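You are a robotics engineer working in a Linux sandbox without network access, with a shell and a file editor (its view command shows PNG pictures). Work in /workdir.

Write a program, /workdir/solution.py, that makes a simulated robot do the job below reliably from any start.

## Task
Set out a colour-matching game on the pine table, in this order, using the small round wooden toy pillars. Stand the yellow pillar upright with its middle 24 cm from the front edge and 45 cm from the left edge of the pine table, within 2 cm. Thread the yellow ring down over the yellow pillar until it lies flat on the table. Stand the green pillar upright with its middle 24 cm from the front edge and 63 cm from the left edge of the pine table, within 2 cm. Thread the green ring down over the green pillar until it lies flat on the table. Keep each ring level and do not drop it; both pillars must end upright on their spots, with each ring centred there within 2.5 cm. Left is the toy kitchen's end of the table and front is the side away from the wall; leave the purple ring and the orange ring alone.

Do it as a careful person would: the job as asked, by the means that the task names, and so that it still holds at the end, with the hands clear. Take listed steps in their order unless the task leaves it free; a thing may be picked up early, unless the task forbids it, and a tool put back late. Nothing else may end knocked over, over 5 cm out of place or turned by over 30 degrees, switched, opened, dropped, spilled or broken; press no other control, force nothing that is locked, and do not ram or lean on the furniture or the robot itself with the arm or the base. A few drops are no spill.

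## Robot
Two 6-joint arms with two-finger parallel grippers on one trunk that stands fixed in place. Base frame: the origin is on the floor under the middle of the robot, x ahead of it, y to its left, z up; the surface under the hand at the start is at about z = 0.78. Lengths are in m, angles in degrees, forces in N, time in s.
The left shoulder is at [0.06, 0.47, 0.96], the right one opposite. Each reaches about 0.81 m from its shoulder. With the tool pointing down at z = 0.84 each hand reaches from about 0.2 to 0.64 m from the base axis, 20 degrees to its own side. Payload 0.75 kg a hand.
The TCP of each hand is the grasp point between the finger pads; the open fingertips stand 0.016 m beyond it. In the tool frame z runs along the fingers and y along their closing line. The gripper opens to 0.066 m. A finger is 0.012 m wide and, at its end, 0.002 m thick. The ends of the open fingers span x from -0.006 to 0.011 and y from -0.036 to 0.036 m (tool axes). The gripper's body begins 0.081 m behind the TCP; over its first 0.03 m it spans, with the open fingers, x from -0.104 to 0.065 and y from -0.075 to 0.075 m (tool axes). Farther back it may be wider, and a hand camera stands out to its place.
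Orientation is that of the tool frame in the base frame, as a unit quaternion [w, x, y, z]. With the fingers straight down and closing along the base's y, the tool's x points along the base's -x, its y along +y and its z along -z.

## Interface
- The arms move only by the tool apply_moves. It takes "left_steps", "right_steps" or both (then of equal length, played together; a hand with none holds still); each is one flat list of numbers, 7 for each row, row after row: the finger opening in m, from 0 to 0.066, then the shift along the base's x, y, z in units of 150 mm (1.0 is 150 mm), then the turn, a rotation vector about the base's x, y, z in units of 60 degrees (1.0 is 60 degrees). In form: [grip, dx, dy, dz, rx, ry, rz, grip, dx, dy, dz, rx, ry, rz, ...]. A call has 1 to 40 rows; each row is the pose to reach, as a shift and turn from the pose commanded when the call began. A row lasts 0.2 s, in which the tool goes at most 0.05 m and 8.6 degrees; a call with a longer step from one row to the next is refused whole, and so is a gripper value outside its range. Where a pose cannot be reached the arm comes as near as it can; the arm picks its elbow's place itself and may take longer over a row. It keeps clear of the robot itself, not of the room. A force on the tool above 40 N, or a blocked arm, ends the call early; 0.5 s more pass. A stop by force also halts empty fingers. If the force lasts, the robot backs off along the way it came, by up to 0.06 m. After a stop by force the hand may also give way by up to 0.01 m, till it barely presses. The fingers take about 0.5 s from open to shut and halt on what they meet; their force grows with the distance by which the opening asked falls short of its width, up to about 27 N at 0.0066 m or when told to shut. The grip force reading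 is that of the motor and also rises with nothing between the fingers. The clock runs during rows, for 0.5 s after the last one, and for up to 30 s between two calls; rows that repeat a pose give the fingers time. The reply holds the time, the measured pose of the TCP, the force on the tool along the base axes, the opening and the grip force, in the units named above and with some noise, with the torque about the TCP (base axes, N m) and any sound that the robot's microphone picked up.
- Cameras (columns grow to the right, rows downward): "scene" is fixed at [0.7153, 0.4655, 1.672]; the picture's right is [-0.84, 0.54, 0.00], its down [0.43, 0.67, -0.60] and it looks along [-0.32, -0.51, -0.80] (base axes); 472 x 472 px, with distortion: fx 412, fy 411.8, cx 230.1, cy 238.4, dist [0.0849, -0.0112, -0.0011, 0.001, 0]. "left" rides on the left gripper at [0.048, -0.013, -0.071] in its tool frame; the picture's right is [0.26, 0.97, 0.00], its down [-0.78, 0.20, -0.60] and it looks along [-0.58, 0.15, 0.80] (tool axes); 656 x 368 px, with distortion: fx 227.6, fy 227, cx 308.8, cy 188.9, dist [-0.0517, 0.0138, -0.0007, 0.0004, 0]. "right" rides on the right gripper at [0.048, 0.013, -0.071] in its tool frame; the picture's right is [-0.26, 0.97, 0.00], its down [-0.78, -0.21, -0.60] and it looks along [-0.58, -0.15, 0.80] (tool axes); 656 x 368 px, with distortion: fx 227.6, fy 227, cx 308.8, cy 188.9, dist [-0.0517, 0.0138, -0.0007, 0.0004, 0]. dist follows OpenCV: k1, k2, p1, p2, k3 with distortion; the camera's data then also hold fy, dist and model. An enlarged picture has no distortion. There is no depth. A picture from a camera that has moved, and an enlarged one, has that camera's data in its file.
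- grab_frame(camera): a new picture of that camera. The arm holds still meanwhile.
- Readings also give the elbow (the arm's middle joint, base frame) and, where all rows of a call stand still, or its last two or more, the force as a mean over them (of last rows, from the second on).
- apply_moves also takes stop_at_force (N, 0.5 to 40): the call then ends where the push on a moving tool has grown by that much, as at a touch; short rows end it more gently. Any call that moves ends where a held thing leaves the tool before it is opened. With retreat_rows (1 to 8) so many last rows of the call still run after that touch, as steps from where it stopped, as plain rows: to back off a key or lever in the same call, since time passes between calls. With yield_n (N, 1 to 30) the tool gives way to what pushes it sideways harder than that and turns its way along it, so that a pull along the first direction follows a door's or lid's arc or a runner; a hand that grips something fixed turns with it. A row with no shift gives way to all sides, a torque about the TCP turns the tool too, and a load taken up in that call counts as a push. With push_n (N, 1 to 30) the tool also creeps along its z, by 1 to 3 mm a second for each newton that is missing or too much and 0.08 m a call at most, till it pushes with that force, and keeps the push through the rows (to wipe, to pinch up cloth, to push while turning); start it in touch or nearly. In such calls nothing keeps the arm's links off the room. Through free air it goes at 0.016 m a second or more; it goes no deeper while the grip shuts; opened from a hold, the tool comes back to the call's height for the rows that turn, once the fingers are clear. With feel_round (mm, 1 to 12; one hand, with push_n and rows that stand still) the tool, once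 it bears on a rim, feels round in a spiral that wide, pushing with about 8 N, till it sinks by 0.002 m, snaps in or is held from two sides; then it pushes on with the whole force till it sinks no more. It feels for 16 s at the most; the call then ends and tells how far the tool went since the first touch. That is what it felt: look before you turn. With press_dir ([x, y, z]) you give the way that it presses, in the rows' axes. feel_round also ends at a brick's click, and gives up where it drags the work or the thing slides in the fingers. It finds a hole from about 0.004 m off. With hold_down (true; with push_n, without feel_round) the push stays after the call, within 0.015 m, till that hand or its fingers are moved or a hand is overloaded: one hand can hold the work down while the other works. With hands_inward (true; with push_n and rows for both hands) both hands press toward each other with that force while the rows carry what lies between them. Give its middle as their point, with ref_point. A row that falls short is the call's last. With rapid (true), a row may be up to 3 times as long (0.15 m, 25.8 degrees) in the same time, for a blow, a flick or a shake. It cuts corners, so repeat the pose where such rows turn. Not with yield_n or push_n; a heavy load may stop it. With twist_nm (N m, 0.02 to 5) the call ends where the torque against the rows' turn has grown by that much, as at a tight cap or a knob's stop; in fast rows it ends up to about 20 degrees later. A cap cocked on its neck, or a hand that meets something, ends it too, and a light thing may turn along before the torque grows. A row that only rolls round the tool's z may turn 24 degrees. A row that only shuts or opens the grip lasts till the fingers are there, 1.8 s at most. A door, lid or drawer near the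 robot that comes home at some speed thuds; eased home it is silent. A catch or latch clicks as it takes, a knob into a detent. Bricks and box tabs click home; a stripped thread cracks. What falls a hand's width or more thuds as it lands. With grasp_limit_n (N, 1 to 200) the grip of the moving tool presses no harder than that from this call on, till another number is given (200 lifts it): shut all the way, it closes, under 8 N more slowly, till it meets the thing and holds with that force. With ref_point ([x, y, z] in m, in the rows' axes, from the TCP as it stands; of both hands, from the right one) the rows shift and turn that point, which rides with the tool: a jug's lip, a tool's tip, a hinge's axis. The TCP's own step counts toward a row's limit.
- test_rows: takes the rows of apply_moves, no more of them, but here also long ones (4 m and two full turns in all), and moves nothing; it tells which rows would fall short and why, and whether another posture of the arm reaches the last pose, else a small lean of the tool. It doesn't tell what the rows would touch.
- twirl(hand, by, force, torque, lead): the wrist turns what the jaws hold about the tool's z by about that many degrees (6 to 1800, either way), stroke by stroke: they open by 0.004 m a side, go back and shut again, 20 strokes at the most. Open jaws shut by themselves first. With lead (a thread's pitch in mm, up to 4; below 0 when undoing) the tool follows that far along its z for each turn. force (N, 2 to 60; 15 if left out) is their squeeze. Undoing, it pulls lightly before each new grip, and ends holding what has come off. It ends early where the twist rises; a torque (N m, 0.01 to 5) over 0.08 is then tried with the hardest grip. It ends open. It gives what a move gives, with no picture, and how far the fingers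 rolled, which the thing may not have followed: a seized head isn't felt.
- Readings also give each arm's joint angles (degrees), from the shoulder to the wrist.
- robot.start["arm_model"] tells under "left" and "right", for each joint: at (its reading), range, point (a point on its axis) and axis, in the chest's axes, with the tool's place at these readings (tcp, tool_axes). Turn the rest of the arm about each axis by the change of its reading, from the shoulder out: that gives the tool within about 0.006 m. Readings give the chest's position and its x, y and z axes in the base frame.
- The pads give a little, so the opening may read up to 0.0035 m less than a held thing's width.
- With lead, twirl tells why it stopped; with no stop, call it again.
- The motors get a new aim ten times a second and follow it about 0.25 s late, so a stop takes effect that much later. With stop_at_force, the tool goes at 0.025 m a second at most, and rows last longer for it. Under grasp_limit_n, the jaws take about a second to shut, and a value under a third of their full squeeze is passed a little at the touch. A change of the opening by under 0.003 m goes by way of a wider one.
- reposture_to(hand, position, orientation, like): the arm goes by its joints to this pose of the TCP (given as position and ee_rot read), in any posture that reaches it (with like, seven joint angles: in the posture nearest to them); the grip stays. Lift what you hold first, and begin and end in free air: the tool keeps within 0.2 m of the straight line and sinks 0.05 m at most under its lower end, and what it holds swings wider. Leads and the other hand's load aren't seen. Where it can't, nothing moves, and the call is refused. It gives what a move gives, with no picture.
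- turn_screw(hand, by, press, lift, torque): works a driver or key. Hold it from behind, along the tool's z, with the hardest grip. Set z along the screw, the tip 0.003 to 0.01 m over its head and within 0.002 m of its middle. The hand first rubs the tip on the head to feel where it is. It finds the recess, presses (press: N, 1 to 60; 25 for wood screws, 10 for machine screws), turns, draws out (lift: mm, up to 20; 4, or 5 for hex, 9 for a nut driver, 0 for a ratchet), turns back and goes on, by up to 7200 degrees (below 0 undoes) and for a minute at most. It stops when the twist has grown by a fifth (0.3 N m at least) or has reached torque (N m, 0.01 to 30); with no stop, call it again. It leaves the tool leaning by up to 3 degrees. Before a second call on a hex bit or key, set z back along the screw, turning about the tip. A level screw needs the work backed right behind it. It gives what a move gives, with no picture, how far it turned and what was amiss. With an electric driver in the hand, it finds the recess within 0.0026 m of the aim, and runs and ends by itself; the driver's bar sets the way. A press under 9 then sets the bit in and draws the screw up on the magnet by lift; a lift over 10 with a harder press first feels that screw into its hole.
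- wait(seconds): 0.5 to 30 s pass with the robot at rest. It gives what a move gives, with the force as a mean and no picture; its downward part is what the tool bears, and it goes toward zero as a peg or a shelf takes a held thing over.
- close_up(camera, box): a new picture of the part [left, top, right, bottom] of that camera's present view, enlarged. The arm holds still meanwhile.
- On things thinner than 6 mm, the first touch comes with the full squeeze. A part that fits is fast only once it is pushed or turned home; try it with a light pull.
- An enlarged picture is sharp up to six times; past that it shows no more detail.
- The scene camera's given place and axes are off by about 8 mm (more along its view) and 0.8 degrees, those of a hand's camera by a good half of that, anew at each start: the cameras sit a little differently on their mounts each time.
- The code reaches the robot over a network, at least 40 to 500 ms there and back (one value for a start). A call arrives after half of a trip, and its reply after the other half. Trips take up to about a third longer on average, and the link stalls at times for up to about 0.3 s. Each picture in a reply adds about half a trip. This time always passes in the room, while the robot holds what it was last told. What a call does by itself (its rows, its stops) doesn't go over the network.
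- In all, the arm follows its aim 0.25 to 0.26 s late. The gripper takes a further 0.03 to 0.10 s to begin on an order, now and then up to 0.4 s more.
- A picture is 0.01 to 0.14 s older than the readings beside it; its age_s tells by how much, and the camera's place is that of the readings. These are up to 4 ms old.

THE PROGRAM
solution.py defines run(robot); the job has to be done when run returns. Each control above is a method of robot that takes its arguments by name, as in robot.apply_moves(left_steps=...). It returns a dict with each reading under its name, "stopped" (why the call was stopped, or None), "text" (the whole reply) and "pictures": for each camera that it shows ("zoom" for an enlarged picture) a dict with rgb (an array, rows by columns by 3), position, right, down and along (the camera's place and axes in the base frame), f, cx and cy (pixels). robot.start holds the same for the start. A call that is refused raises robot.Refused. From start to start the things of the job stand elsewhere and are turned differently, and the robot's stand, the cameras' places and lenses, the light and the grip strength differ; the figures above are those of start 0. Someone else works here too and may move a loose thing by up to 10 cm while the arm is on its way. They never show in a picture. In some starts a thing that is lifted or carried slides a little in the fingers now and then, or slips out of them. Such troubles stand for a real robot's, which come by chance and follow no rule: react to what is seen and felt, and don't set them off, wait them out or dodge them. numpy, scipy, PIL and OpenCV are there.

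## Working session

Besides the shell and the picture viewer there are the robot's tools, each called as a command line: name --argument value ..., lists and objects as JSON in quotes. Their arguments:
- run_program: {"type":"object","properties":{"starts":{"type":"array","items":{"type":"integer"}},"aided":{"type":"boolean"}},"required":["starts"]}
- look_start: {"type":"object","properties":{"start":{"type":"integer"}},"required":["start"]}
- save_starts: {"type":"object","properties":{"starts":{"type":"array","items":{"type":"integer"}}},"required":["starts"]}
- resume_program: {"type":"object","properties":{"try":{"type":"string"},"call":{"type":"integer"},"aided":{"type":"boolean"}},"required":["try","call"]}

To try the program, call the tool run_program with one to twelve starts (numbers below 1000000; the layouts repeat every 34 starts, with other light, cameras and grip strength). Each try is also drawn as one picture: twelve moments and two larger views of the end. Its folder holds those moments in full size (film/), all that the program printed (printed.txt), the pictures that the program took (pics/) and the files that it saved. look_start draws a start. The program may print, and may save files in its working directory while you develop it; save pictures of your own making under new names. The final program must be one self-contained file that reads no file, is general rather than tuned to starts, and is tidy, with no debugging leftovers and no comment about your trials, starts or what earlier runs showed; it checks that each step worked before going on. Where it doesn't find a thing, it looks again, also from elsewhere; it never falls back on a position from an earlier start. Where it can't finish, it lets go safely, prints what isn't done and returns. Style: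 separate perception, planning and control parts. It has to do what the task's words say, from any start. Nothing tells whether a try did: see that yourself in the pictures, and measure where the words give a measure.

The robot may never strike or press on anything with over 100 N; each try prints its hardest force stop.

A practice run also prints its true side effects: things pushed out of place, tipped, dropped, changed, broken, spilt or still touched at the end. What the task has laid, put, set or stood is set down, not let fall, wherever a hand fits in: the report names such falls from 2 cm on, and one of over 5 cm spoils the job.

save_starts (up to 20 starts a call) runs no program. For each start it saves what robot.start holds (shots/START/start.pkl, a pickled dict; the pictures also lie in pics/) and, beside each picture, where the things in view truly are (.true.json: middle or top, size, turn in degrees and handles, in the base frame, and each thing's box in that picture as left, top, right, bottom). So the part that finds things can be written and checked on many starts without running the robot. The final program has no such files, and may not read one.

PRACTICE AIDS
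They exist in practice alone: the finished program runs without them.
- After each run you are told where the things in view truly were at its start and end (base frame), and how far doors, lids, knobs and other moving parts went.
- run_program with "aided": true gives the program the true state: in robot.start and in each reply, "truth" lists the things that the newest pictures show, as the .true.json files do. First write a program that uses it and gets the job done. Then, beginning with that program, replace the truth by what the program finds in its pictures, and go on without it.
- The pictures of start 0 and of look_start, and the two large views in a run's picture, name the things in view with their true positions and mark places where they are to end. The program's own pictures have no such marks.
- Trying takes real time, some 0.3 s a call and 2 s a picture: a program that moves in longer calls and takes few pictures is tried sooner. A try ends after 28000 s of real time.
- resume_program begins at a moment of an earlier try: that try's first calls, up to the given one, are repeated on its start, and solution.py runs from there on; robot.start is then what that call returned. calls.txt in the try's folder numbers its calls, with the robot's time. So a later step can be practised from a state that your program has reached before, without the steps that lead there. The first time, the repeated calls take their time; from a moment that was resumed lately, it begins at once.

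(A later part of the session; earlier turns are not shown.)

```bash
cd /workdir; sed -n 1,300p src/p5_job.py
```

```text
# ---------------------------------------------------------------------------------------------
# Looking
# ---------------------------------------------------------------------------------------------

class Scout:
    """Points the hands' cameras and feeds what they show into the world."""

    # Where the left and the right camera look from: (x, left y, right y, the hand's lean).
    LOOKOUTS = [(0.245, 0.42, -0.15, -8), (0.27, 0.36, -0.11, 2), (0.31, 0.30, -0.15, 12),
                (0.245, 0.13, -0.28, -8), (0.24, 0.47, -0.10, -3), (0.30, 0.14, -0.30, 6),
                (0.33, 0.46, -0.20, 6)]

    def __init__(self, toys, world, planner, rig):
        self.toys, self.world, self.planner, self.rig = toys, world, planner, rig
        self.lookouts = list(self.LOOKOUTS)  # the one that last served comes first
        self.may_lie = set()  # pillars that may have fallen over

    def covers(self, toy, place, eye):
        """The fingers and the other toys that hide part of a toy at this place."""
        others = [(other, self.world.place(other)) for other in self.world.axis]
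        others += [(Fingers(arm.width), arm.pose) for arm in self.rig.arms.values()]
        others += [(self.rig.load.toy, self.rig.load.place)] if self.rig.load else []
        outline = toy.outline(place.centre[None], place.axis, eye)[0][0]
        return [(other, at) for other, at in others if other is not toy and other.hides(at, outline, eye, 0.002).any()]

    def has_room(self, toy, centres):
        """Which centres are within the play area, and leave the toy clear of the others or threaded with one."""
        free = centres[..., 0] < 0.66
        for other in self.world.axis.keys() - {toy}:
            distance = norm(flat(centres - self.world.place(other).centre))
            free &= ((distance > other.radius + toy.radius - 0.012)
                     | ((distance < 0.01) & (other.is_ring != toy.is_ring)))
        return free

    def close_view(self, arm, *places):
        points = [toy.outline(at.centre[None], at.axis, arm.camera().p)[0][0] for toy, at in places]
        return arm.view(arm.box_round(np.concatenate(points), 0.012))

    def sight(self, view, toy, place):
        return find_toy(view, toy, place, NEAR, self.covers(toy, place, view.pose.p))

    def recognise(self, arm, view, toy, may_have_moved=False):
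        """Measure a toy in a view; True if it is on the table where it was."""
        view.pose = arm.camera()
        found = toy in self.world.axis and self.sight(view, toy, self.world.place(toy))
        return bool(found) and self.world.see_toy(arm.camera, toy, found, may_have_moved and is_sure(found))

    def recognise_all(self, arm, view):
        return {toy for toy in self.toys if self.recognise(arm, view, toy)}

    def confirm(self, arm, toy):
        """Measure a toy in an enlarged picture; True if it is about where it was."""
        return (toy in self.world.axis and arm.looks_at(self.world.place(toy).centre)
                and self.recognise(arm, self.close_view(arm, (toy, self.world.place(toy))), toy, True))

    def search(self, arm, view, toy):
        """Look for a toy all over a view; True if it is found and an enlarged picture bears that out."""
        view.pose = arm.camera()
        for axes in ([UP], [heading(yaw) for yaw in range(0, 180, 15) if toy in self.may_lie]):
            for centre, axis, *_ in seek_toy(view, toy, axes, lambda centres: self.has_room(toy, centres),
                                             lambda place: self.covers(toy, place, view.pose.p))[:2]:
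                place = Place(centre, axis)
                found = self.sight(self.close_view(arm, (toy, place)), toy, place)
                if found and is_sure(found) and self.world.see_toy(arm.camera, toy, found, True):
                    return True
        return False

    def inspect(self, arms, toy):
        """Measure a toy closely, and search for it if it has gone."""
        if not (any([self.confirm(arm, toy) for arm in arms])
                or any(self.search(arm, arm.view(), toy) for arm in arms)):
            raise Setback(f"the {toy.name} is not where it was")

    def measure_table(self, arm, view, lean):
        for name, wanted in (("front", lean < 0), ("left", arm.side == "left")):
            view.pose, (_, outward) = arm.camera(), self.world.table()
            origin = flat(view.pose.p) + UP * TABLE_Z + outward[name] * 0.08 * (name == "left")
            points = find_table_edge(view, origin, outward[name], arm.is_clear) if wanted else None
            if points is not None:
                self.world.see_edge(arm.camera, name, points)
        view.pose = arm.camera()
        self.planner.map_clutter(view, arm.is_clear)

    def survey(self, least=1):
        """Look over the table from above, from several places if need be, for its edges and the toys."""
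        missing, arms = set(self.toys), self.rig.arms.values()
        for count, (x, left, right, lean) in enumerate(self.lookouts, 1):
            goals = {}
            for arm, y, back in zip(arms, (left, right), (165, 195)):
                R = leaning(lean, heading(back))
                goals[arm] = Pose(np.array([x, y, TABLE_Z + 0.39]) + R @ (TIP - arm.mount.p), R)
                arm.opening = OPEN
            self.rig.travel(goals)
            for arm in arms:
                if not arm.calibrated:
                    arm.calibrate()
            views = {arm: arm.view() for arm in arms if arm.calibrated}
            for arm, view in views.items():
                missing -= self.recognise_all(arm, view)
            for toy in filter(missing.__contains__, self.toys):
                if (any(self.confirm(arm, toy) for arm in views)
                        or any(self.search(arm, view, toy) for arm, view in views.items())):
                    missing.remove(toy)
                    for arm, view in views.items():
                        self.recognise(arm, view, toy)
            for arm, view in views.items():
                self.measure_table(arm, view, lean)
            if count >= least and not missing and len(views) == 2 and min(self.world.edge_votes.values()) >= 2:
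                self.lookouts.insert(0, self.lookouts.pop(count - 1))
                return
        for toy in missing:
            self.world.forget(toy)

    def sight_load(self, view):
        """The held toy in a view: where it was, or else swung on the fingertips or left on the table."""
        load, fits = self.rig.load, []
        guesses = [load.swung(swing) for swing in (0, 12, -12, 24, -24)]
        guesses.append(Place(load.place.centre - UP * load.lift, load.place.axis))
        for guess in guesses:
            covers = self.covers(load.toy, guess, view.pose.p)
            fits += filter(None, [find_toy(view, load.toy, guess, 0.009, covers, loose=True)])
            if fits and fits[-1].sharp > 0.55:
                break
        return max((fit for fit in fits if fit.sharp > 0.36), key=lambda fit: fit.sharp, default=None)

    def check_load(self, target=None):
        """Measure how the held toy sits, and with it the toy that it is going to; True if both are seen."""
        load, seen, covariance, target_seen = self.rig.load, [], 0, target is None
        if not load.is_held():
            raise Setback(f"the {load.toy.name} has slipped out")
        for arm in load.arms:
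            view = self.close_view(arm, (load.toy, load.place),
                                   *([(target, self.world.place(target))] if target else []))
            found = self.sight_load(view)
            if found:
                seen.append(self.world.anchored(arm.camera, found))
                covariance = covariance + found.covariance
                load.note(found)
            if len(seen) == 2:
                self.world.see_twice(*seen, covariance)
            target_seen |= bool(target) and self.recognise(arm, view, target, True)
        if seen:
            centre, axis = np.split(np.mean([located(self.world.x) for located in seen], 0), 2)
            load.note(Place(centre, unit(axis)))
        return bool(seen) and target_seen


# ---------------------------------------------------------------------------------------------
# The job
# ---------------------------------------------------------------------------------------------

class Job:
    MIDDLE = np.array([0.33, 0.0, TABLE_Z])  # where both hands reach well

    def __init__(self, robot):
        # Blur makes a light pillar look a little wider than a dark one.
        self.pillars = {"yellow": Toy("yellow", "pillar", 0.0149, 0.06),
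                        "green": Toy("green", "pillar", 0.0146, 0.06)}
        self.rings = {"yellow": Toy("yellow", "ring", 0.0348, 0.026),
                      "green": Toy("green", "ring", 0.0487, 0.026)}
        self.toys = [*self.rings.values(), *self.pillars.values()]
        self.world = World({side: Chain(robot.start, side) for side in ("left", "right")}, self.toys)
        self.planner = Planner(self.world)
        self.rig = Rig(robot, self.world)
        self.arms = self.rig.arms
        self.scout = Scout(self.toys, self.world, self.planner, self.rig)

    # Taking and leaving

    @staticmethod
    def rest_pose(arm):
        return Pose(np.array([0.30, 0.85 * arm.chain.shoulder[1], TABLE_Z + 0.22]), leaning(0, heading(180)))

    def line_up(self, toy, plan):
        """Bring open hands to a toy, looking again at each stage; return their options.

        plan gives one option for each hand that is to hold the toy.
        """
        planned = None
        for _ in range(10):
            centre = self.world.place(toy).centre
            if planned is None or norm(centre - planned) > 0.012:
                options, planned = {self.arms[option.side]: option for option in plan()}, centre
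                if not options:
                    raise NoGrip(f"no hand can move the {toy.name}")
                heights = [2 * (centre[2] - TABLE_Z) + 0.015, 0.0]
                for arm, option in options.items():
                    arm.opening = option.grip.opening
                self.rig.travel({arm: backed_off(options[arm].pose) if arm in options else self.rest_pose(arm)
                                 for arm in self.arms.values()})
                if not any([toy in self.scout.recognise_all(arm, arm.view()) for arm in options]):
                    self.scout.inspect(options, toy)
                continue
            goals = {arm: shifted(option.pose, centre - planned) for arm, option in options.items()}
            if max(miss(arm.pose, goal) for arm, goal in goals.items()) < 0.0018:
                return options
            height = heights.pop(0) if heights else 0.0
            self.rig.settle({arm: backed_off(goal, height) for arm, goal in goals.items()},
                            0.003 if height else 0.0013)
            self.scout.inspect(options, toy)
        raise Setback(f"could not line up with the {toy.name}")

    def take(self, toy, plan):
        grips = {arm: option.grip for arm, option in self.line_up(toy, plan).items()}
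        (arm, grip), (centre, axis) = next(iter(grips.items())), self.world.place(toy)
        if grip.nudge:
            self.rig.move({arm: [shifted(arm.pose, -unit(flat(arm.pose.R[:, 0])) * grip.nudge)] for arm in grips},
                          0.004, learn=False)
        self.world.forget(toy)
        place = Place(centre, axis * -np.sign(axis @ arm.pose.R[:, 2]))
        self.rig.load = Load(toy, grips, place)
        if len(grips) == 2:
            for force in (5, 8.5):
                self.rig.squeeze(force)
        else:
            for force in (6, 22):
                self.rig.fingers(arm, 0.0, grasp_limit_n=force)
        self.rig.load = Load(toy, grips, place)
        if not grip.widths[0] < arm.width < grip.widths[1]:
            raise Setback(f"the fingers have no good hold on the {toy.name}")
        self.rig.shift_load(self.rig.load.place.centre, LOW_LIFT, 0.006, upright=False)
        self.check_hold()

    def check_hold(self):
        load = self.rig.load
        if not (self.scout.check_load() or self.scout.check_load()):
            raise Setback(f"the {load.toy.name} is not seen in the hand")
        if load.has_crept:
            raise Setback(f"the {load.toy.name} has crept in the fingers")

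    def carry(self, spot, last_lift=LOW_LIFT, short=0.0):
        """Take the held toy upright to a spot, or to just short of it, no higher than need be."""
        load = self.rig.load
        toy, rise = load.toy, UP * (TABLE_Z + load.toy.half)
        start, end, hands = flat(load.place.centre) + rise, flat(spot) + rise, load.poses_for(np.zeros(3))
        turned = dict(hands)
        if len(hands) == 1:
            (arm, grip), = load.grips.items()
            option = self.planner.best_yaw(arm.side, grip._replace(pose=hands[arm]), end, toy, lift=last_lift)
            if option is None:
                raise Setback(f"there is no room to set the {toy.name} down")
            turned[arm] = shifted(option.pose, -end)
        end = end + unit(start - end) * min(short, norm(start - end))
        routes = {arm: [shifted(hands[arm], start), shifted(turned[arm], end)] for arm in hands}
        lift = self.planner.carrying_height(toy, start, end, [(arm.width, *routes[arm]) for arm in hands])
        self.rig.move_load({arm: [shifted(pose, UP * lift) for pose in routes[arm]] for arm in hands},
                           0.02 / len(hands))

    def lower(self, spot, upright=True):
        """Lower the held toy on a spot by steps, till it rests or the fingertips are at the table."""
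        load, blocked = self.rig.load, 0
        for _ in range(12):
            before = load.lift
            lift = max(0.005, before - 0.016) if before > 0.009 else -0.003
            self.rig.shift_load(spot, lift, 0.004, upright, learn=lift > 0.006 and not blocked)
            if load.lift < 0.001 or load.headroom < 0.002:
                return
            if lift > 0:
                self.scout.check_load()
            blocked += load.lift > min(before - 0.002, lift + 0.009)
            if blocked > (lift > 0):
                break
        if load.lift > 0.005:
            raise Setback(f"the {load.toy.name} does not come down")

    def release(self):
        """Let go of the toy where it is, and draw the hands back."""
        load, self.rig.load = self.rig.load, None
        axis = load.place.axis
        self.world.put(load.toy, load.place._replace(axis=UP if abs(axis[2]) > 0.7 else unit(flat(axis))))
        if len(load.arms) == 2:
            self.rig.squeeze(0)
        else:
            self.rig.fingers(load.arms[0], load.grips[load.arms[0]].opening)
        for share in (0.4, 1.0):
            self.rig.move({arm: [between(arm.pose, backed_off(arm.pose), share)] for arm in load.arms}, 0.02)
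        return load.arms

    def move_toy(self, toy, spot):
        """Take a toy in one hand and stand it on a spot; spot() gives the newest estimate of that."""
        self.take(toy, lambda: self.planner.pick(toy, plain_grips(toy), spot()))
        self.carry(spot())
        self.rig.shift_load(spot(), max(0.01, self.rig.load.lift - 0.004))
        self.lower(spot())
        self.scout.inspect(self.release(), toy)

    def stand_up(self, pillar):
        """Take a fallen pillar to a free spot and swing it upright there; False if no hand can."""
        if not self.planner.pick_fallen(pillar):
            return False
        self.take(pillar, lambda: self.planner.pick_fallen(pillar))
        (arm, grip), = self.rig.load.grips.items()
        _, poses = self.planner.upending(pillar, arm.side, grip, arm.pose)
        if not poses:
            raise Setback(f"there is no room to stand the {pillar.name} up")
        poses.insert(0, Pose(flat(arm.pose.p) + UP * poses[0].p[2], arm.pose.R))
        swept = Toy(pillar.colour, "pillar", np.hypot(pillar.radius, pillar.half), 2 * pillar.half)
        lift = self.planner.carrying_height(swept, poses[0].p, poses[1].p, [(arm.width, *poses[:2])])
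        self.rig.move({arm: [shifted(pose, UP * lift) for pose in poses]}, 0.02)
        self.check_hold()
```

```bash
cd /workdir; sed -n 300,560p src/p5_job.py; cat topple.py; cat main.py
```

```text
        self.check_hold()
        self.lower(poses[-1].p)
        self.release()
        return True

    def move_aside(self, toy, near):
        """Stand a toy on a free spot, clear of where the pillars are to go; False if it cannot be."""
        if self.has_fallen(toy):
            return self.stand_up(toy)
        avoid = [(self.world.spot(colour), toy.radius + 0.07) for colour in FROM_LEFT]
        avoid.append((self.world.place(toy).centre, 0.04))
        for spot in islice(self.planner.free_spots(toy, flat(near) + UP * TABLE_Z, avoid), 8):
            if self.planner.pick(toy, plain_grips(toy), spot):
                self.move_toy(toy, lambda: spot)
                return True
        return False

    def make_way(self, toy):
        """Bring a toy that no hand can deliver to where both reach, or else move its neighbour off."""
        centre = self.world.place(toy).centre
        neighbours = [other for other in self.world.axis
                      if other is not toy and self.distance(other, centre) < 0.1 and not self.is_done(other.colour)]
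        if not (self.move_aside(toy, self.MIDDLE) or any(self.move_aside(other, centre) for other in neighbours)):
            raise Setback(f"no hand can get at the {toy.name}")

    # Threading

    def stage(self, ring, pillar):
        """See that a ring too wide for one hand lies near its pillar, where two hands can take it well."""
        def cost(spot):
            hands = self.planner.two_handed(ring, pillar, flat(spot) + UP * (TABLE_Z + ring.half))
            return hands[0].cost if hands else np.inf

        centre = self.world.place(pillar).centre
        if self.distance(ring, centre) < 0.13 and cost(self.world.place(ring).centre) < 7.5:
            return
        beside = flat(centre) + UP * TABLE_Z - heading(0) * (ring.radius + pillar.radius + 0.025)
        spots = [spot for spot in islice(self.planner.free_spots(ring, beside), 8)
                 if self.planner.pick(ring, plain_grips(ring), spot)]
        costs = [cost(spot) + norm(spot - beside) / 0.05 for spot in spots]
        if min(costs, default=np.inf) == np.inf:
            raise NoGrip(f"there is no room for both hands at the {ring.name}")
        self.move_toy(ring, lambda: spots[np.argmin(costs)])

    def gap_to(self, pillar, offset):
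        """The way to the mouth of the held ring's hole, from a pillar's top shifted by the offset."""
        centre, axis = self.rig.load.place
        return centre - axis * self.rig.load.toy.half - (self.world.place(pillar).centre + UP * pillar.half + offset)

    def aim_at(self, pillar, offset):
        """Descend with the held ring to just over a pillar, as often as it takes to arrive well aimed."""
        load, unseen = self.rig.load, 0
        for count in range(12):
            if load.has_crept:
                break
            self.rig.descend(self.world.place(pillar).centre + offset, 2 * pillar.half + offset[2] + 0.004)
            unseen = 0 if self.scout.check_load(pillar) else unseen + 1
            if unseen > 3 or not self.stands(pillar.colour):
                raise Setback(f"the {load.toy.name} is not seen over its pillar")
            gap = self.gap_to(pillar, offset)
            if (not unseen and norm(flat(gap)) < 0.0008 + 0.00015 * count and gap[2] < 0.008
                    and angle(load.place.axis, UP) < 3 + 0.2 * count):
                return
        raise Setback(f"the {load.toy.name} cannot be aimed as it sits in the fingers")

    def dip(self, pillar, offset):
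        """Sink the aimed ring by small steps; return how far the whole mouth of its hole got below the top.

        A ring that lags, or swings in the fingers, has met the pillar's top and is pressed no further.
        """
        load, depth = self.rig.load, 0.0
        closing = self.gap_to(pillar, offset) * [0.5, 0.5, 1]
        while depth < THREADED:
            hold, before = load.hold, depth
            self.rig.sink(-closing - UP * 0.0035)
            seen = self.scout.check_load()
            gap, closing, axis = self.gap_to(pillar, offset), 0, load.place.axis
            if not seen or norm(flat(gap)) > 0.003 or angle(axis, UP) > 9:
                return 0.0
            depth = -gap[2] - BORE * norm(flat(axis))
            if depth < before + 0.0017 or (depth < 0.003 and angle(hold.axis, load.hold.axis) > 0.8):
                break
        return depth

    def start_onto(self, pillar):
        """Get the top of a pillar into the held ring's hole.

        The hole is hardly wider than the arm is precise. So a ring that meets the pillar's top is
        lifted and aimed afresh, in the end a little to one side or another. Where it met the top
        also tells by how much the cameras misjudge the distance along their line of sight.
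        """
        load, misjudged = self.rig.load, np.zeros(3)
        self.rig.shift_load(load.place.centre, HIGH_LIFT)
        self.check_hold()
        self.rig.shift_load(self.world.place(pillar).centre, HIGH_LIFT)
        self.scout.check_load(pillar)
        for count in range(12):
            offset = misjudged + 0.0008 * heading(137 * count) * (count > 3)
            self.aim_at(pillar, offset)
            depth = self.dip(pillar, offset)
            if depth >= THREADED:
                return
            if abs(depth) < 0.003:
                sight = sum(unit(load.place.centre - arm.camera().p) for arm in load.arms)
                misjudged += 0.6 * np.clip(depth, -0.002, 0.002) * sight / -sight[2]
            self.rig.shift_load(load.place.centre, HIGH_LIFT, 0.004, upright=False, learn=False)
        raise Setback(f"the {load.toy.name} would not go over its pillar")

    def thread(self, colour):
        ring, pillar = self.rings[colour], self.pillars[colour]
        spot = flat(self.world.place(pillar).centre) + UP * TABLE_Z

        def one_handed():
            return self.planner.pick(ring, [chord_grip(ring, lean) for lean in (7, 12)], spot, HIGH_LIFT)

        def two_handed():
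            return self.planner.two_handed(ring, pillar, self.world.place(ring).centre)

        is_wide = 2 * ring.radius > OPEN + 0.01
        if is_wide:
            self.stage(ring, pillar)
        self.take(ring, two_handed if is_wide else one_handed)
        self.carry(spot, HIGH_LIFT, short=ring.radius + pillar.radius + 0.025)
        self.start_onto(pillar)
        self.lower(self.world.place(pillar).centre)
        arms = self.release()
        if not all([any([self.scout.confirm(arm, toy) for arm in arms]) for toy in (ring, pillar)]):
            raise Setback(f"the {ring.name} is not seen round its pillar")

    def slide_pair(self, colour):
        """Draw a pillar to its spot, and with it the ring that lies round it."""
        ring, pillar, spot = self.rings[colour], self.pillars[colour], self.world.spot(colour)
        grips = [waist_grip(pillar, lean, 0.01) for lean in (10, 20)]
        self.take(pillar, lambda: self.planner.pick(pillar, grips, self.world.place(pillar).centre - UP * pillar.half))
        self.world.put(ring, Place(spot, UP))
        self.rig.shift_load(spot, 0.01, 0.006, learn=False)
        self.lower(spot)
        self.scout.inspect(self.release(), pillar)

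    # Keeping track

    def distance(self, toy, point):
        return norm(flat(self.world.place(toy).centre - point))

    def has_fallen(self, toy):
        return self.world.axis[toy][2] < 0.7

    def stands(self, colour, tolerance=0.012):
        pillar = self.pillars[colour]
        return (pillar in self.world.axis and not self.has_fallen(pillar)
                and self.distance(pillar, self.world.spot(colour)) < tolerance)

    def is_threaded(self, colour):
        ring, pillar = self.rings[colour], self.pillars[colour]
        return (ring in self.world.axis and pillar in self.world.axis
                and self.distance(ring, self.world.place(pillar).centre) < 0.02)

    def is_done(self, colour):
        return self.is_threaded(colour) and self.stands(colour, 0.016)

    def blocker(self, colour):
        """A toy that has to be moved before this colour's pillar and ring can go on their spot."""
        ring, pillar = self.rings[colour], self.pillars[colour]
        for toy in self.world.axis.keys() - ({pillar, ring} if self.is_threaded(colour) else {pillar}):
            room = toy.radius + (pillar.radius + 0.004 if toy is ring else ring.radius + 0.012)
            if self.distance(toy, self.world.spot(colour)) < room:
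                return toy
        return None

    def advance(self, colour):
        """Do the next thing that this colour needs."""
        ring, pillar = self.rings[colour], self.pillars[colour]
        stands, blocker = self.stands(colour), self.blocker(colour)
        toy = ring if stands else pillar
        if toy not in self.world.axis:
            raise Setback(f"the {toy.name} is not found")
        try:
            if blocker or self.has_fallen(toy):
                toy = blocker or toy
                if not self.move_aside(toy, self.world.place(toy).centre):
                    raise NoGrip(f"no hand can move the {toy.name}")
            elif self.is_threaded(colour):
                self.slide_pair(colour)
            elif stands:
                self.thread(colour)
            else:
                self.move_toy(pillar, lambda: self.world.spot(colour))
        except NoGrip:
            self.make_way(toy)

    def set_down_nearby(self):
        """Set the held toy down: where it is if there is room, or else on a free spot near by."""
        load = self.rig.load
        toy, here = load.toy, flat(load.place.centre) + UP * TABLE_Z
        is_engaged = any(self.distance(other, here) < 0.005 and load.lift < 2 * other.half - 0.009
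                         for other in self.world.axis)
        if is_engaged or load.lift < 0.02 or clearance(here[None], self.planner.toys(toy)) > toy.radius + 0.004:
            with suppress(Setback):
                return self.lower(here, upright=load.place.axis[2] > 0.7)
        for spot in islice(self.planner.free_spots(toy, here - heading(0) * 0.05, [(here, 0.04)]), 3):
            if not load.is_held():
                return
            with suppress(Setback):
                for point in (load.place.centre, spot):
                    self.rig.shift_load(point, HIGH_LIFT, upright=False)
                return self.lower(spot, upright=load.place.axis[2] > 0.7)

    def let_go(self):
        """After a setback: set down what is still held, and lift the open hands clear."""
        self.rig.pause()
        self.scout.may_lie = set(self.pillars.values())
        self.planner.shunned += [arm.pose for arm in self.arms.values()]
        with suppress(Setback):
            if self.rig.load and self.rig.load.is_held():
                self.set_down_nearby()
        with suppress(Setback):
            if self.rig.load:
                self.release()
        with suppress(Setback):
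            self.rig.move({arm: [backed_off(arm.pose)] for arm in self.arms.values()}, 0.02, learn=False)

    def attempt(self, lookouts):
        """Survey the table and do what is left, in the order of the steps; True if nothing was."""
        for arm in self.arms.values():
            arm.anchor()
        self.scout.survey(lookouts)
        if min(self.world.edge_votes.values()) == 0:
            raise Setback("the table's edges are not found")
        for steps in range(12):
            colour = next((colour for colour in FROM_LEFT if not self.is_done(colour)), None)
            if colour is None:
                return steps == 0
            self.advance(colour)
        return False

    def run(self):
        setbacks = Counter()
        for count in range(14):
            try:
                if self.attempt(1 if count else 3):
                    break
            except Setback as setback:
                print(f"Setback: {setback}.")
                self.let_go()
                setbacks[str(setback)] += 1
                if max(setbacks.values()) > 3:
                    break
        with suppress(Setback):
            self.rig.travel({arm: self.rest_pose(arm) for arm in self.arms.values()})
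        for colour in FROM_LEFT:
            if not self.stands(colour, 0.016):
                print(f"Not done: the {colour} pillar is not seen upright on its spot.")
            if not self.is_threaded(colour):
                print(f"Not done: the {colour} ring is not seen lying round its pillar.")


def run(robot):
    Job(robot).run()
import sys; sys.path.insert(0,'/workdir')
import dbg,numpy as np
def body(C,tap,say):
    job=C.Job(tap)
    for a in job.arms.values(): a.anchor()
    job.scout.survey(3)
    seed=int(abs(tap.start['left_position'][0])*1e4+abs(tap.start['right_position'][1])*1e4); rng=np.random.default_rng(seed)
    pil=job.pillars['yellow']; arm=job.arms['left']
    # lay the pillar down beside its spot, at a random bearing
    spot=job.world.spot('yellow')+[-.08,.06,0]
    job.take(pil,lambda: [job.planner.best_yaw('left',C.waist_grip(pil,30),job.world.place(pil).centre,pil)])
    job.rig.shift_load(spot,.03)
    p=C.flat(spot)+C.UP*.84; d=C.heading(150+rng.uniform(-70,70))
    job.rig.move({arm:[C.Pose(p,C.leaning(30,d)),C.Pose(p,C.leaning(-25,d)),C.Pose(p-C.UP*.029,C.leaning(-25,d))]},.01,learn=False)
    job.rig.load=None; job.rig.fingers(arm,.045)
    job.rig.move({arm:[C.backed_off(arm.pose)]},.02,learn=False)
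    tap.wait(seconds=3)
    print('pushed toward',round(C.bearing(d)),[(t['centre'],t['tilt']) for t in tap.grab_frame(camera='scene')['truth'] if t['name']=='toy pillar'])
    say('== TEST BEGINS')
    job.let_go()
    def until(cond,name):
        for i in range(6):
            try:
                job.scout.survey(1)
                if cond(): print(name,'OK after',i); return
                job.advance('yellow')
            except C.Setback as s: print('Setback',s); job.let_go()
        print(name,'FAILED')
    d=C.heading(rng.uniform(90,270))*rng.uniform(.03,.06); front=C.FROM_FRONT
    C.FROM_FRONT+=d[0]; C.FROM_LEFT['yellow']-=d[1]
    until(lambda: job.stands('yellow'),'stand')
    until(lambda: job.is_done('yellow'),'thread')
    C.FROM_FRONT=front; C.FROM_LEFT['yellow']=.45; say('== SLIDE TEST',d)
    until(lambda: job.is_done('yellow'),'slide')
def run(robot): dbg.main(robot,body)
import sys; sys.path.insert(0,'/workdir')
import dbg
def run(robot): dbg.main(robot)
```

```bash
cd /workdir; ls runs | tail -12; cat tr.sh; cat dbg.py
```

```text
044_start160
045_start0
045_start13
045_start5
045_start7
046_start0
046_start13
046_start7
047_start0
047_start13
047_start5
047_start7
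# tr.sh RUN FROM TO [grep -v pattern]
grep '^\[' $(ls -d runs/$1* | head -1)/trace.txt | awk -v a=$2 -v b=$3 '{n=substr($1,2)+0; if(n>=a&&n<=b)print}' | sed 's/ true tilt/ tt/; s/sup [0-9/]* //; s/sd \[[^]]*\] //; s/ t[0-9]*\]/]/; s/  */ /g; s/\[ /[/g; s/yellow /y/; s/green /g/' | grep -v "${4:-zzzz}" | cut -c1-190
"""Development wrapper: loads the parts, logs calls and estimates."""
import pickle,time,types,traceback,numpy as np,cv2
np.set_printoptions(suppress=True,linewidth=200,precision=1)
PARTS=('p0_head','p1_perception','p2_estimation','p3_planning','p4_control','p5_job')
def load():
    src=''.join(open(f'/workdir/src/{f}.py').read() for f in PARTS); open('/tmp/core_src.py','w').write(src)
    m=types.ModuleType('core'); exec(compile(src,'/tmp/core_src.py','exec'),m.__dict__); return m
class Tap:
    def __init__(s,r): s.r=r; s.start=r.start; s.Refused=r.Refused; s.log=[('start',{},r.start)]; s.truth=r.start.get('truth'); s.t=0; s.last=r.start; s.snaps={}
    def __getattr__(s,n):
        def f(**k):
            rep=getattr(s.r,n)(**k); s.log.append((n,k,rep))
            if rep.get('truth') and rep.get('pictures'): s.truth=rep['truth']
            if rep.get('time_s'): s.t=rep['time_s']; s.last=rep
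            return rep
        return f
def instrument(C,tap,out):
    def say(*a): print(f'[{len(tap.log)-1} t{tap.t:.0f}]',*a,file=out,flush=True)
    def true(toy,c):
        T=[t for t in tap.truth or [] if t['name']==('stacking ring' if toy.is_ring else 'toy pillar') and abs(t['size'][0]-2*toy.radius)<2e-3]
        if not T: return ''
        t=min(T,key=lambda t:np.linalg.norm(t['centre']-c)); return f"err {((c-t['centre'])*1000).round(0)} true tilt {t['tilt']}"
    def wrap(cls,name,after=None,before=None):
        f=getattr(cls,name)
        def g(*a,**k):
            if before: before(*a,**k)
            r=f(*a,**k)
            if after: after(r,*a,**k)
            return r
        setattr(cls,name,g)
    fits=[]
    def sought(r,view,toy,*a):
        fits.append((len(tap.log)-1,view.pose,toy.name,[],.36,[],False,None))
        for f in r: say(f'   seek {toy.name} {f.centre*1000} ax {np.degrees(f.axis[:2])} hue {f.hue:.2f} sh {f.sharp:.2f}',true(toy,f.centre))
    wrap(C,'seek_toy',sought)
    def found(r,view,toy,guess,span,covers=(),loose=False):
        guesses=[guess]
        fits.append((len(tap.log)-1,view.pose,toy.name,guesses,span,[(getattr(o,'name',None) or o.width,tuple(p)) for o,p in covers],loose,r and tuple(r)))
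        if r: say(f'   see {toy.name} {r.centre*1000} ax {np.degrees(r.axis[:2])} hue {r.hue:.2f} sh {r.sharp:.2f} sup',"%d/%d/%d"%C.DBG.get(tuple(r.centre),(0,0,0)) if hasattr(C,'DBG') else '',f'sd {np.sqrt(np.diag(r.covariance))[:3]*1000} d {(r.centre-guesses[0].centre)*1000 if span<.05 else "wide"}',true(toy,r.centre),)
        elif span<.05 and (loose or view.focal[0]>260): say('   MISS',toy.name)
    wrap(C,'find_toy',found)
    wrap(C.World,'see_toy',lambda r,*a:r or say('   REJECTED'))
    wrap(C.World,'put',lambda r,w,toy,pl,*a:say('   put',toy.name))
    def edge(r,w,cam,name,pts):
        T=[t for _,_,rep in tap.log for t in rep.get('truth') or [] if t['name']=='pine table']
        say('   edge',name,pts[:,:2].ravel()*1000,w.edge_votes,'spot',w.spot('yellow')[:2]*1000,T[0]['top'][:2]+np.array([.01,.365]) if 0 and T else '')
    wrap(C.World,'see_edge',edge)
    wrap(C.Arm,'calibrate',lambda r,a:say('mount',a.side,a.calibrated,a.mount.p*1000))
    def moved(r,rig,routes,*aa,**k):
        say('move',' | '.join(f"{a.side[0]} {g[-1].p*1000} e {(a.pose.p-g[-1].p)*1000} r {np.degrees(np.linalg.norm(C.rotvec_of(a.pose.R@g[-1].R.T))):.1f} w {a.width*1000:.1f} F {np.array(tap.last[a.side+'_contact_force']).round().astype(int)}" for a,g in routes.items()))
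    wrap(C.Rig,'move',moved)
    was={}
    def sunk(r,rig,shift):
        say('move',' | '.join(f"{a.side[0]} {(was[a]+shift)*1000} e {(a.pose.p-was[a]-shift)*1000} SINK w {a.width*1000:.1f} F {np.array(tap.last[a.side+'_contact_force']).round().astype(int)}" for a in rig.load.arms))
    wrap(C.Rig,'sink',sunk,lambda rig,shift:was.update({a:a.pose.p for a in rig.load.arms}))
    tally=say.tally=[]
    wrap(C.Job,'start_onto',before=lambda *a:tally.append(''))
    def mark(c): tally[-1]+=c
    wrap(C.Rig,'descend',lambda *a:mark('h'))
    wrap(C.Job,'dip',lambda r,job,p,g:(mark('+' if r>=C.THREADED else f'X({r*1000:.1f})'),say('DIP %.1f'%(r*1000),'gap',job.gap_to(p,g)*1000,'offset',g*1000)))
    wrap(C.Rig,'fingers',lambda r,rig,a,o,**k:say('fingers',a.side,a.width,tap.last[a.side+'_grasp_force']))
    def load(r,job,target=None):
        L=job.rig.load; p=L.place; s=f'LOAD {L.toy.name} {p.centre*1000} ax {np.degrees(p.axis[:2])} sw {C.angle(L.hold.axis,L.first_hold.axis):.1f}'
        if target is not None and target in job.world.axis: s+=f' miss {(p.centre-p.axis*L.toy.half-job.world.place(target).centre-C.UP*target.half)*1000} seen {r}'
        say(s)
    wrap(C.Scout,'search',before=lambda s,a,v,t:say('   search',a.side,t.name))
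    wrap(C.Scout,'check_load',load); wrap(C.Scout,'survey',before=lambda *a:say('== survey'))
    for n in ('take','carry','lower','start_onto','slide_pair','release','let_go','stage','make_way','stand_up','move_aside'):
        if hasattr(C.Job,n): wrap(C.Job,n,before=lambda job,*a,n=n,**k:say('==',n,*[x.name for x in a if hasattr(x,'name')]))
    def snap(job,*a,**k):
        w=job.world
        tap.snaps[len(tap.log)-1]=pickle.dumps(dict(x=w.x,P=w.P,axis={t.name:a for t,a in w.axis.items()},votes=w.edge_votes,maps=(job.planner.bare,job.planner.covered),
            arms={s:dict(mount=tuple(a.mount),band=a.band,sag=a.sag,command=tuple(a.command),opening=a.opening) for s,a in job.arms.items()},start=tap.start))
    for n in ('advance','take'): wrap(C.Job,n,before=snap)
    f=C.Setback.__init__
    def init(s,*a): f(s,*a); say('SETBACK',*a)
    C.Setback.__init__=init
    return fits,say
def main(robot,body=None):
    C=load(); tap=Tap(robot); out=open('trace.txt','w'); fits,say=instrument(C,tap,out); t=time.process_time()
    try: (body or (lambda C,r,say:C.run(r)))(C,tap,say)
    except Exception: traceback.print_exc(file=out); print(traceback.format_exc()[-130:])
    finally:
        out.flush(); T=open('trace.txt').read(); print('dips',*say.tally,end=' ')
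        print(f'calls {len(tap.log)} time {tap.t} cpu {time.process_time()-t:.0f}')
        pickle.dump((tap.log,[(a,tuple(b),c,[tuple(g) for g in d],*e) for a,b,c,d,*e in fits]),open('log.pkl','wb')); out.close(); pickle.dump(tap.snaps,open('snaps.pkl','wb'))
def restore(C,tap,run,call):
    import glob
    d=pickle.loads(pickle.load(open(glob.glob(f'/workdir/runs/{run}*/snaps.pkl')[0],'rb'))[call]); now=tap.start; tap.start=d['start']; tap.log[0]=('start',{},tap.start)
    if 'left_position' not in now: now=tap.wait(seconds=.5)
    job=C.Job(tap); w=job.world; pass
    for s,a in job.arms.items():
        a.calibrated=True; a.read(now) if 'left_position' in now else None; v=d['arms'][s]; a.mount=C.Pose(*v['mount']); a.command=C.Pose(*v['command']); a.opening=v['opening']
        if int(run[:3])>27: a.band=v['band']; a.sag=v['sag']
    w.x,w.P,w.edge_votes=d['x'],d['P'],d['votes']; w.axis={t:d['axis'][t.name] for t in job.toys if t.name in d['axis']}; job.planner.bare,job.planner.covered=d['maps']
    return job
```

```bash
cd /workdir; cat src/p2_estimation.py
```

```text
# ---------------------------------------------------------------------------------------------
# Estimation
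# ---------------------------------------------------------------------------------------------

class Chain:
    """The kinematics of one arm."""

    JOINTS = [0, 1, 3, 4, 5, 6]
    LEAST_BEND = 28  # of the elbow

    def __init__(self, start, side):
        model = start["arm_model"][side]
        chest, axes = np.array(start["chest position"]), nearest_rotation(start["chest axes"])
        self.home, self.limits, points, directions = (
            np.array(model[key], float)[self.JOINTS] for key in ("at", "range", "point", "axis"))
        self.points, self.axes = chest + points @ axes.T, unit(directions) @ axes.T
        self.tool = Pose(chest + axes @ model["tcp"], axes @ nearest_rotation(model["tool_axes"]))
        self.shoulder, self.limits[2, 0] = self.points[1], self.LEAST_BEND

    def _chain(self, q):
        R, shift, axes, points = np.eye(3), np.zeros(3), [], []
        for axis, point, joint in zip(self.axes, self.points,
                                      turn(self.axes * np.radians(q - self.home)[:, None])):
            axes.append(R @ axis)
            points.append(R @ point + shift)
            shift, R = shift + R @ (point - joint @ point), R @ joint
        return Pose(R @ self.tool.p + shift, R @ self.tool.R), np.array(axes), np.array(points)

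    def tcp(self, q):
        return self._chain(q)[0]

    def torques(self, q, force):
        """The joint torques that a force at the fingertips amounts to."""
        pose, axes, points = self._chain(q)
        return np.cross(axes, pose.p + pose.R @ TIP - points) @ force

    def levers(self, q):
        """The leverage that the weight of the elbow, the wrist and the hand has on each joint."""
        pose, axes, points = self._chain(q)
        parts = ((0.5, points[2], 2), (1.0, points[4], 3), (0.6, pose.p, 6))
        return sum(share * (np.cross(axes, point - points) @ -UP) * (np.arange(6) < joints)
                   for share, point, joints in parts)

    def solve(self, goal, q):
        """The joint angles near q that put the TCP at the goal, or None.

        With a joint at its limit, the tool keeps to the goal's place and gives way in its turn.
        """
        weights, (low, high) = np.repeat([1.0, 0.025], 3), self.limits.T
        for _ in range(40):
            pose, axes, points = self._chain(q)
            error = weights * np.r_[goal.p - pose.p, rotvec_of(goal.R @ pose.R.T)]
            jacobian = weights * np.c_[np.cross(axes, pose.p - points), axes]
            pull = jacobian @ error
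            jacobian[((q <= low) & (pull < 0)) | ((q >= high) & (pull > 0))] = 0
            step = np.degrees(np.linalg.solve(jacobian @ jacobian.T + 1e-6 * np.eye(6), jacobian @ error))
            q = np.clip(q + step * min(1, 20 / (np.abs(step).max() + 1e-9)), low, high)
            if np.abs(step).max() < 0.002:
                return q if norm(error[:3]) < 0.003 and norm(error[3:]) < 0.012 else None
        return None


class World:
    """A Kalman filter over all that the readings do not tell.

    Each joint has a fixed offset and a slack that changes as the arm moves. The table is known by
    its front left corner and its yaw, and each toy by the place of its middle.
    """

    OFFSET = np.array([1.0, 0.8, 1.0, 2.2, 1.8, 2.3])
    SLACK = np.array([0.15, 0.15, 0.25, 0.5, 0.5, 0.5])
    SLACK_TRAVEL = 60.0
    TABLE = slice(24, 27)

    def __init__(self, chains, toys):
        self.chains = chains
        self.offset = {side: slice(12 * i, 12 * i + 6) for i, side in enumerate(chains)}
        self.slack = {side: slice(12 * i + 6, 12 * i + 12) for i, side in enumerate(chains)}
        self.slot = {toy: slice(27 + 2 * i, 29 + 2 * i) for i, toy in enumerate(toys)}
        self.x = np.r_[np.zeros(24), 0.22, 0.57, 0.0, np.zeros(2 * len(toys))]
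        self.P = np.diag(np.r_[self.OFFSET, self.SLACK, self.OFFSET, self.SLACK, 0.1, 0.1, 2.0,
                               np.full(2 * len(toys), 0.1)] ** 2)
        self.axis = {}  # of each toy whose place is known
        self.edge_votes = {"front": 0, "left": 0}  # pictures that agree on each edge

    def joint_errors(self, side, x=None):
        x = self.x if x is None else x
        return x[self.offset[side]] + x[self.slack[side]]

    def tcp(self, side, q, x=None):
        return self.chains[side].tcp(q + self.joint_errors(side, x))

    def place(self, toy):
        axis = self.axis[toy]
        return Place(np.r_[self.x[self.slot[toy]], TABLE_Z + toy.resting_height(axis)], axis)

    def table(self, x=None):
        """The table's front left corner and the outward directions of its front and left edge."""
        front, left, yaw = (self.x if x is None else x)[self.TABLE]
        return np.array([front, left, TABLE_Z]), {"front": heading(yaw + 180), "left": heading(yaw + 90)}

    def spot(self, colour):
        corner, outward = self.table()
        return corner - FROM_FRONT * outward["front"] - FROM_LEFT[colour] * outward["left"]

    def arm_moved(self, side, travel):
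        kept, s = np.exp(-travel / self.SLACK_TRAVEL), self.slack[side]
        self.x[s] *= kept
        self.P[s] *= kept
        self.P[:, s] *= kept
        self.P[s, s] += np.diag(self.SLACK ** 2) * (1 - kept ** 2)

    def put(self, toy, place):
        """Take the toy to be about at this place, whatever was known of it before."""
        s = self.slot[toy]
        self.x[s], self.axis[toy] = place.centre[:2], place.axis
        self.P[s] = self.P[:, s] = 0
        self.P[s, s] = np.eye(2) * 0.1 ** 2

    def forget(self, toy):
        self.axis.pop(toy, None)

    def _update(self, residual, covariance, gate):
        """An iterated filter step that drives the residual to zero; False if it is too unlikely."""
        x = self.x
        for _ in range(2):
            r = residual(x)
            H = np.stack([residual(x + d) - r for d in 1e-5 * np.eye(len(x))], 1) / 1e-5
            surprise = H @ (x - self.x) - r
            weight = np.linalg.inv(H @ self.P @ H.T + covariance)
            gain = self.P @ H.T @ weight
            x = self.x + gain @ surprise
        if surprise @ weight @ surprise > gate:
            return False
        self.x, self.P = x, self.P - gain @ H @ self.P
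        self.P = (self.P + self.P.T) / 2
        return True

    def anchored(self, camera, sighting):
        """A function that gives the middle and the axis of a sighted toy for a state of the filter.

        camera gives the pose of the camera for such a state.
        """
        eye = camera(self.x)
        centre, axis = (sighting.centre - eye.p) @ eye.R, sighting.axis @ eye.R

        def located(x):
            pose = camera(x)
            return np.r_[pose.p + pose.R @ centre, pose.R @ axis]

        return located

    def see_twice(self, first, second, covariance):
        """Take in that two anchored sightings are of one and the same level toy."""
        self._update(lambda x: (first(x) - second(x))[:5], covariance[:5, :5], 40)

    def see_toy(self, camera, toy, sighting, may_have_moved):
        """Take in a toy that rests on the table; False if it does not seem to."""
        located = self.anchored(camera, sighting)
        upright = abs(sighting.axis[2]) > 0.7
        rows, height = [0, 1, 2, 3, 4] if upright else [0, 1, 2, 5], toy.resting_height(sighting.axis)
        covariance, s = sighting.covariance[np.ix_(rows, rows)], self.slot[toy]

        def residual(x):
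            return (located(x) - np.r_[x[s], TABLE_Z + height, 0, 0, 0])[rows]

        self.P[s, s] += np.eye(2) * 0.0002 ** 2
        if toy not in self.axis or not self._update(residual, covariance, 20):
            before = self.x.copy(), self.P.copy(), dict(self.axis)
            self.put(toy, sighting)
            if not (may_have_moved and self._update(residual, covariance, 30)):
                self.x, self.P, self.axis = before
                return False
        self.axis[toy] = UP if upright else unit(flat(located(self.x)[3:]))
        return True

    def see_edge(self, camera, name, points):
        eye = camera(self.x)
        rays = (points - eye.p) @ eye.R

        def residual(x):
            pose, (corner, outward) = camera(x), self.table(x)
            d = rays @ pose.R.T
            return (pose.p + d * (TABLE_Z - pose.p[2]) / d[:, 2:] - corner) @ outward[name]

        covariance = np.diag(0.005 * norm(rays)) ** 2 + 0.0015 ** 2
        if self._update(residual, covariance, 11):
            self.edge_votes[name] += 1
        elif self.edge_votes[name] == 1:
            i = self.TABLE.start + list(self.edge_votes).index(name)
            self.P[i, i] += 0.1 ** 2
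            self.edge_votes[name] = int(self._update(residual, covariance, 11))
```

```bash
cd /workdir; cat runs/047_start13/printed.txt | cut -c1-200 | head -40; grep -n "TEST BEGINS\|== stand_up\|SETBACK" runs/047_start13/trace.txt | cut -c1-150 | head -20
```

```text
pushed toward 87 [([0.348, 0.174, 0.795], 90), ([0.314, -0.003, 0.81], 0)]
Setback the yellow pillar does not come down
Setback could not line up with the yellow pillar
Setback the yellow pillar does not come down
Setback a move was refused (row 1 steps farther than a row can; nothing moved)
Setback a move was refused (row 1 steps farther than a row can; nothing moved)
Setback a move was refused (row 1 steps farther than a row can; nothing moved)
stand FAILED
Setback a move was refused (row 1 steps farther than a row can; nothing moved)
Setback a move was refused (row 1 steps farther than a row can; nothing moved)
Setback a move was refused (row 1 steps farther than a row can; nothing moved)
Setback a move was refused (row 1 steps farther than a row can; nothing moved)
Setback a move was refused (row 1 steps farther than a row can; nothing moved)
Setback a move was refused (row 1 steps farther than a row can; nothing moved)
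thread FAILED
Setback a move was refused (row 1 steps farther than a row can; nothing moved)
Setback a move was refused (row 1 steps farther than a row can; nothing moved)
Setback a move was refused (row 1 steps farther than a row can; nothing moved)
Setback a move was refused (row 1 steps farther than a row can; nothing moved)
Setback a move was refused (row 1 steps farther than a row can; nothing moved)
Setback a move was refused (row 1 steps farther than a row can; nothing moved)
slide FAILED
dips calls 250 time 421.9 cpu 85
62:[36 t53] == TEST BEGINS
107:[50 t82] == stand_up yellow pillar
143:[75 t134] SETBACK the yellow pillar does not come down
152:[80 t140] SETBACK the yellow pillar does not come down
183:[100 t170] SETBACK the yellow pillar does not come down
208:[116 t193] SETBACK the yellow pillar does not come down
218:[122 t204] SETBACK the yellow pillar does not come down
269:[141 t237] == stand_up yellow pillar
312:[179 t301] SETBACK could not line up with the yellow pillar
338:[189 t314] == stand_up yellow pillar
374:[213 t358] SETBACK the yellow pillar does not come down
401:[220 t369] SETBACK the yellow pillar does not come down
403:[221 t372] SETBACK a move was refused (row 1 steps farther than a row can; nothing moved)
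404:[221 t372] SETBACK a move was refused (row 1 steps farther than a row can; nothing moved)
405:[221 t372] SETBACK a move was refused (row 1 steps farther than a row can; nothing moved)
438:[234 t392] SETBACK a move was refused (row 1 steps farther than a row can; nothing moved)
440:[235 t402] SETBACK a move was refused (row 1 steps farther than a row can; nothing moved)
442:[235 t402] SETBACK a move was refused (row 1 steps farther than a row can; nothing moved)
444:[236 t403] SETBACK a move was refused (row 1 steps farther than a row can; nothing moved)
446:[236 t403] SETBACK a move was refused (row 1 steps farther than a row can; nothing moved)
```

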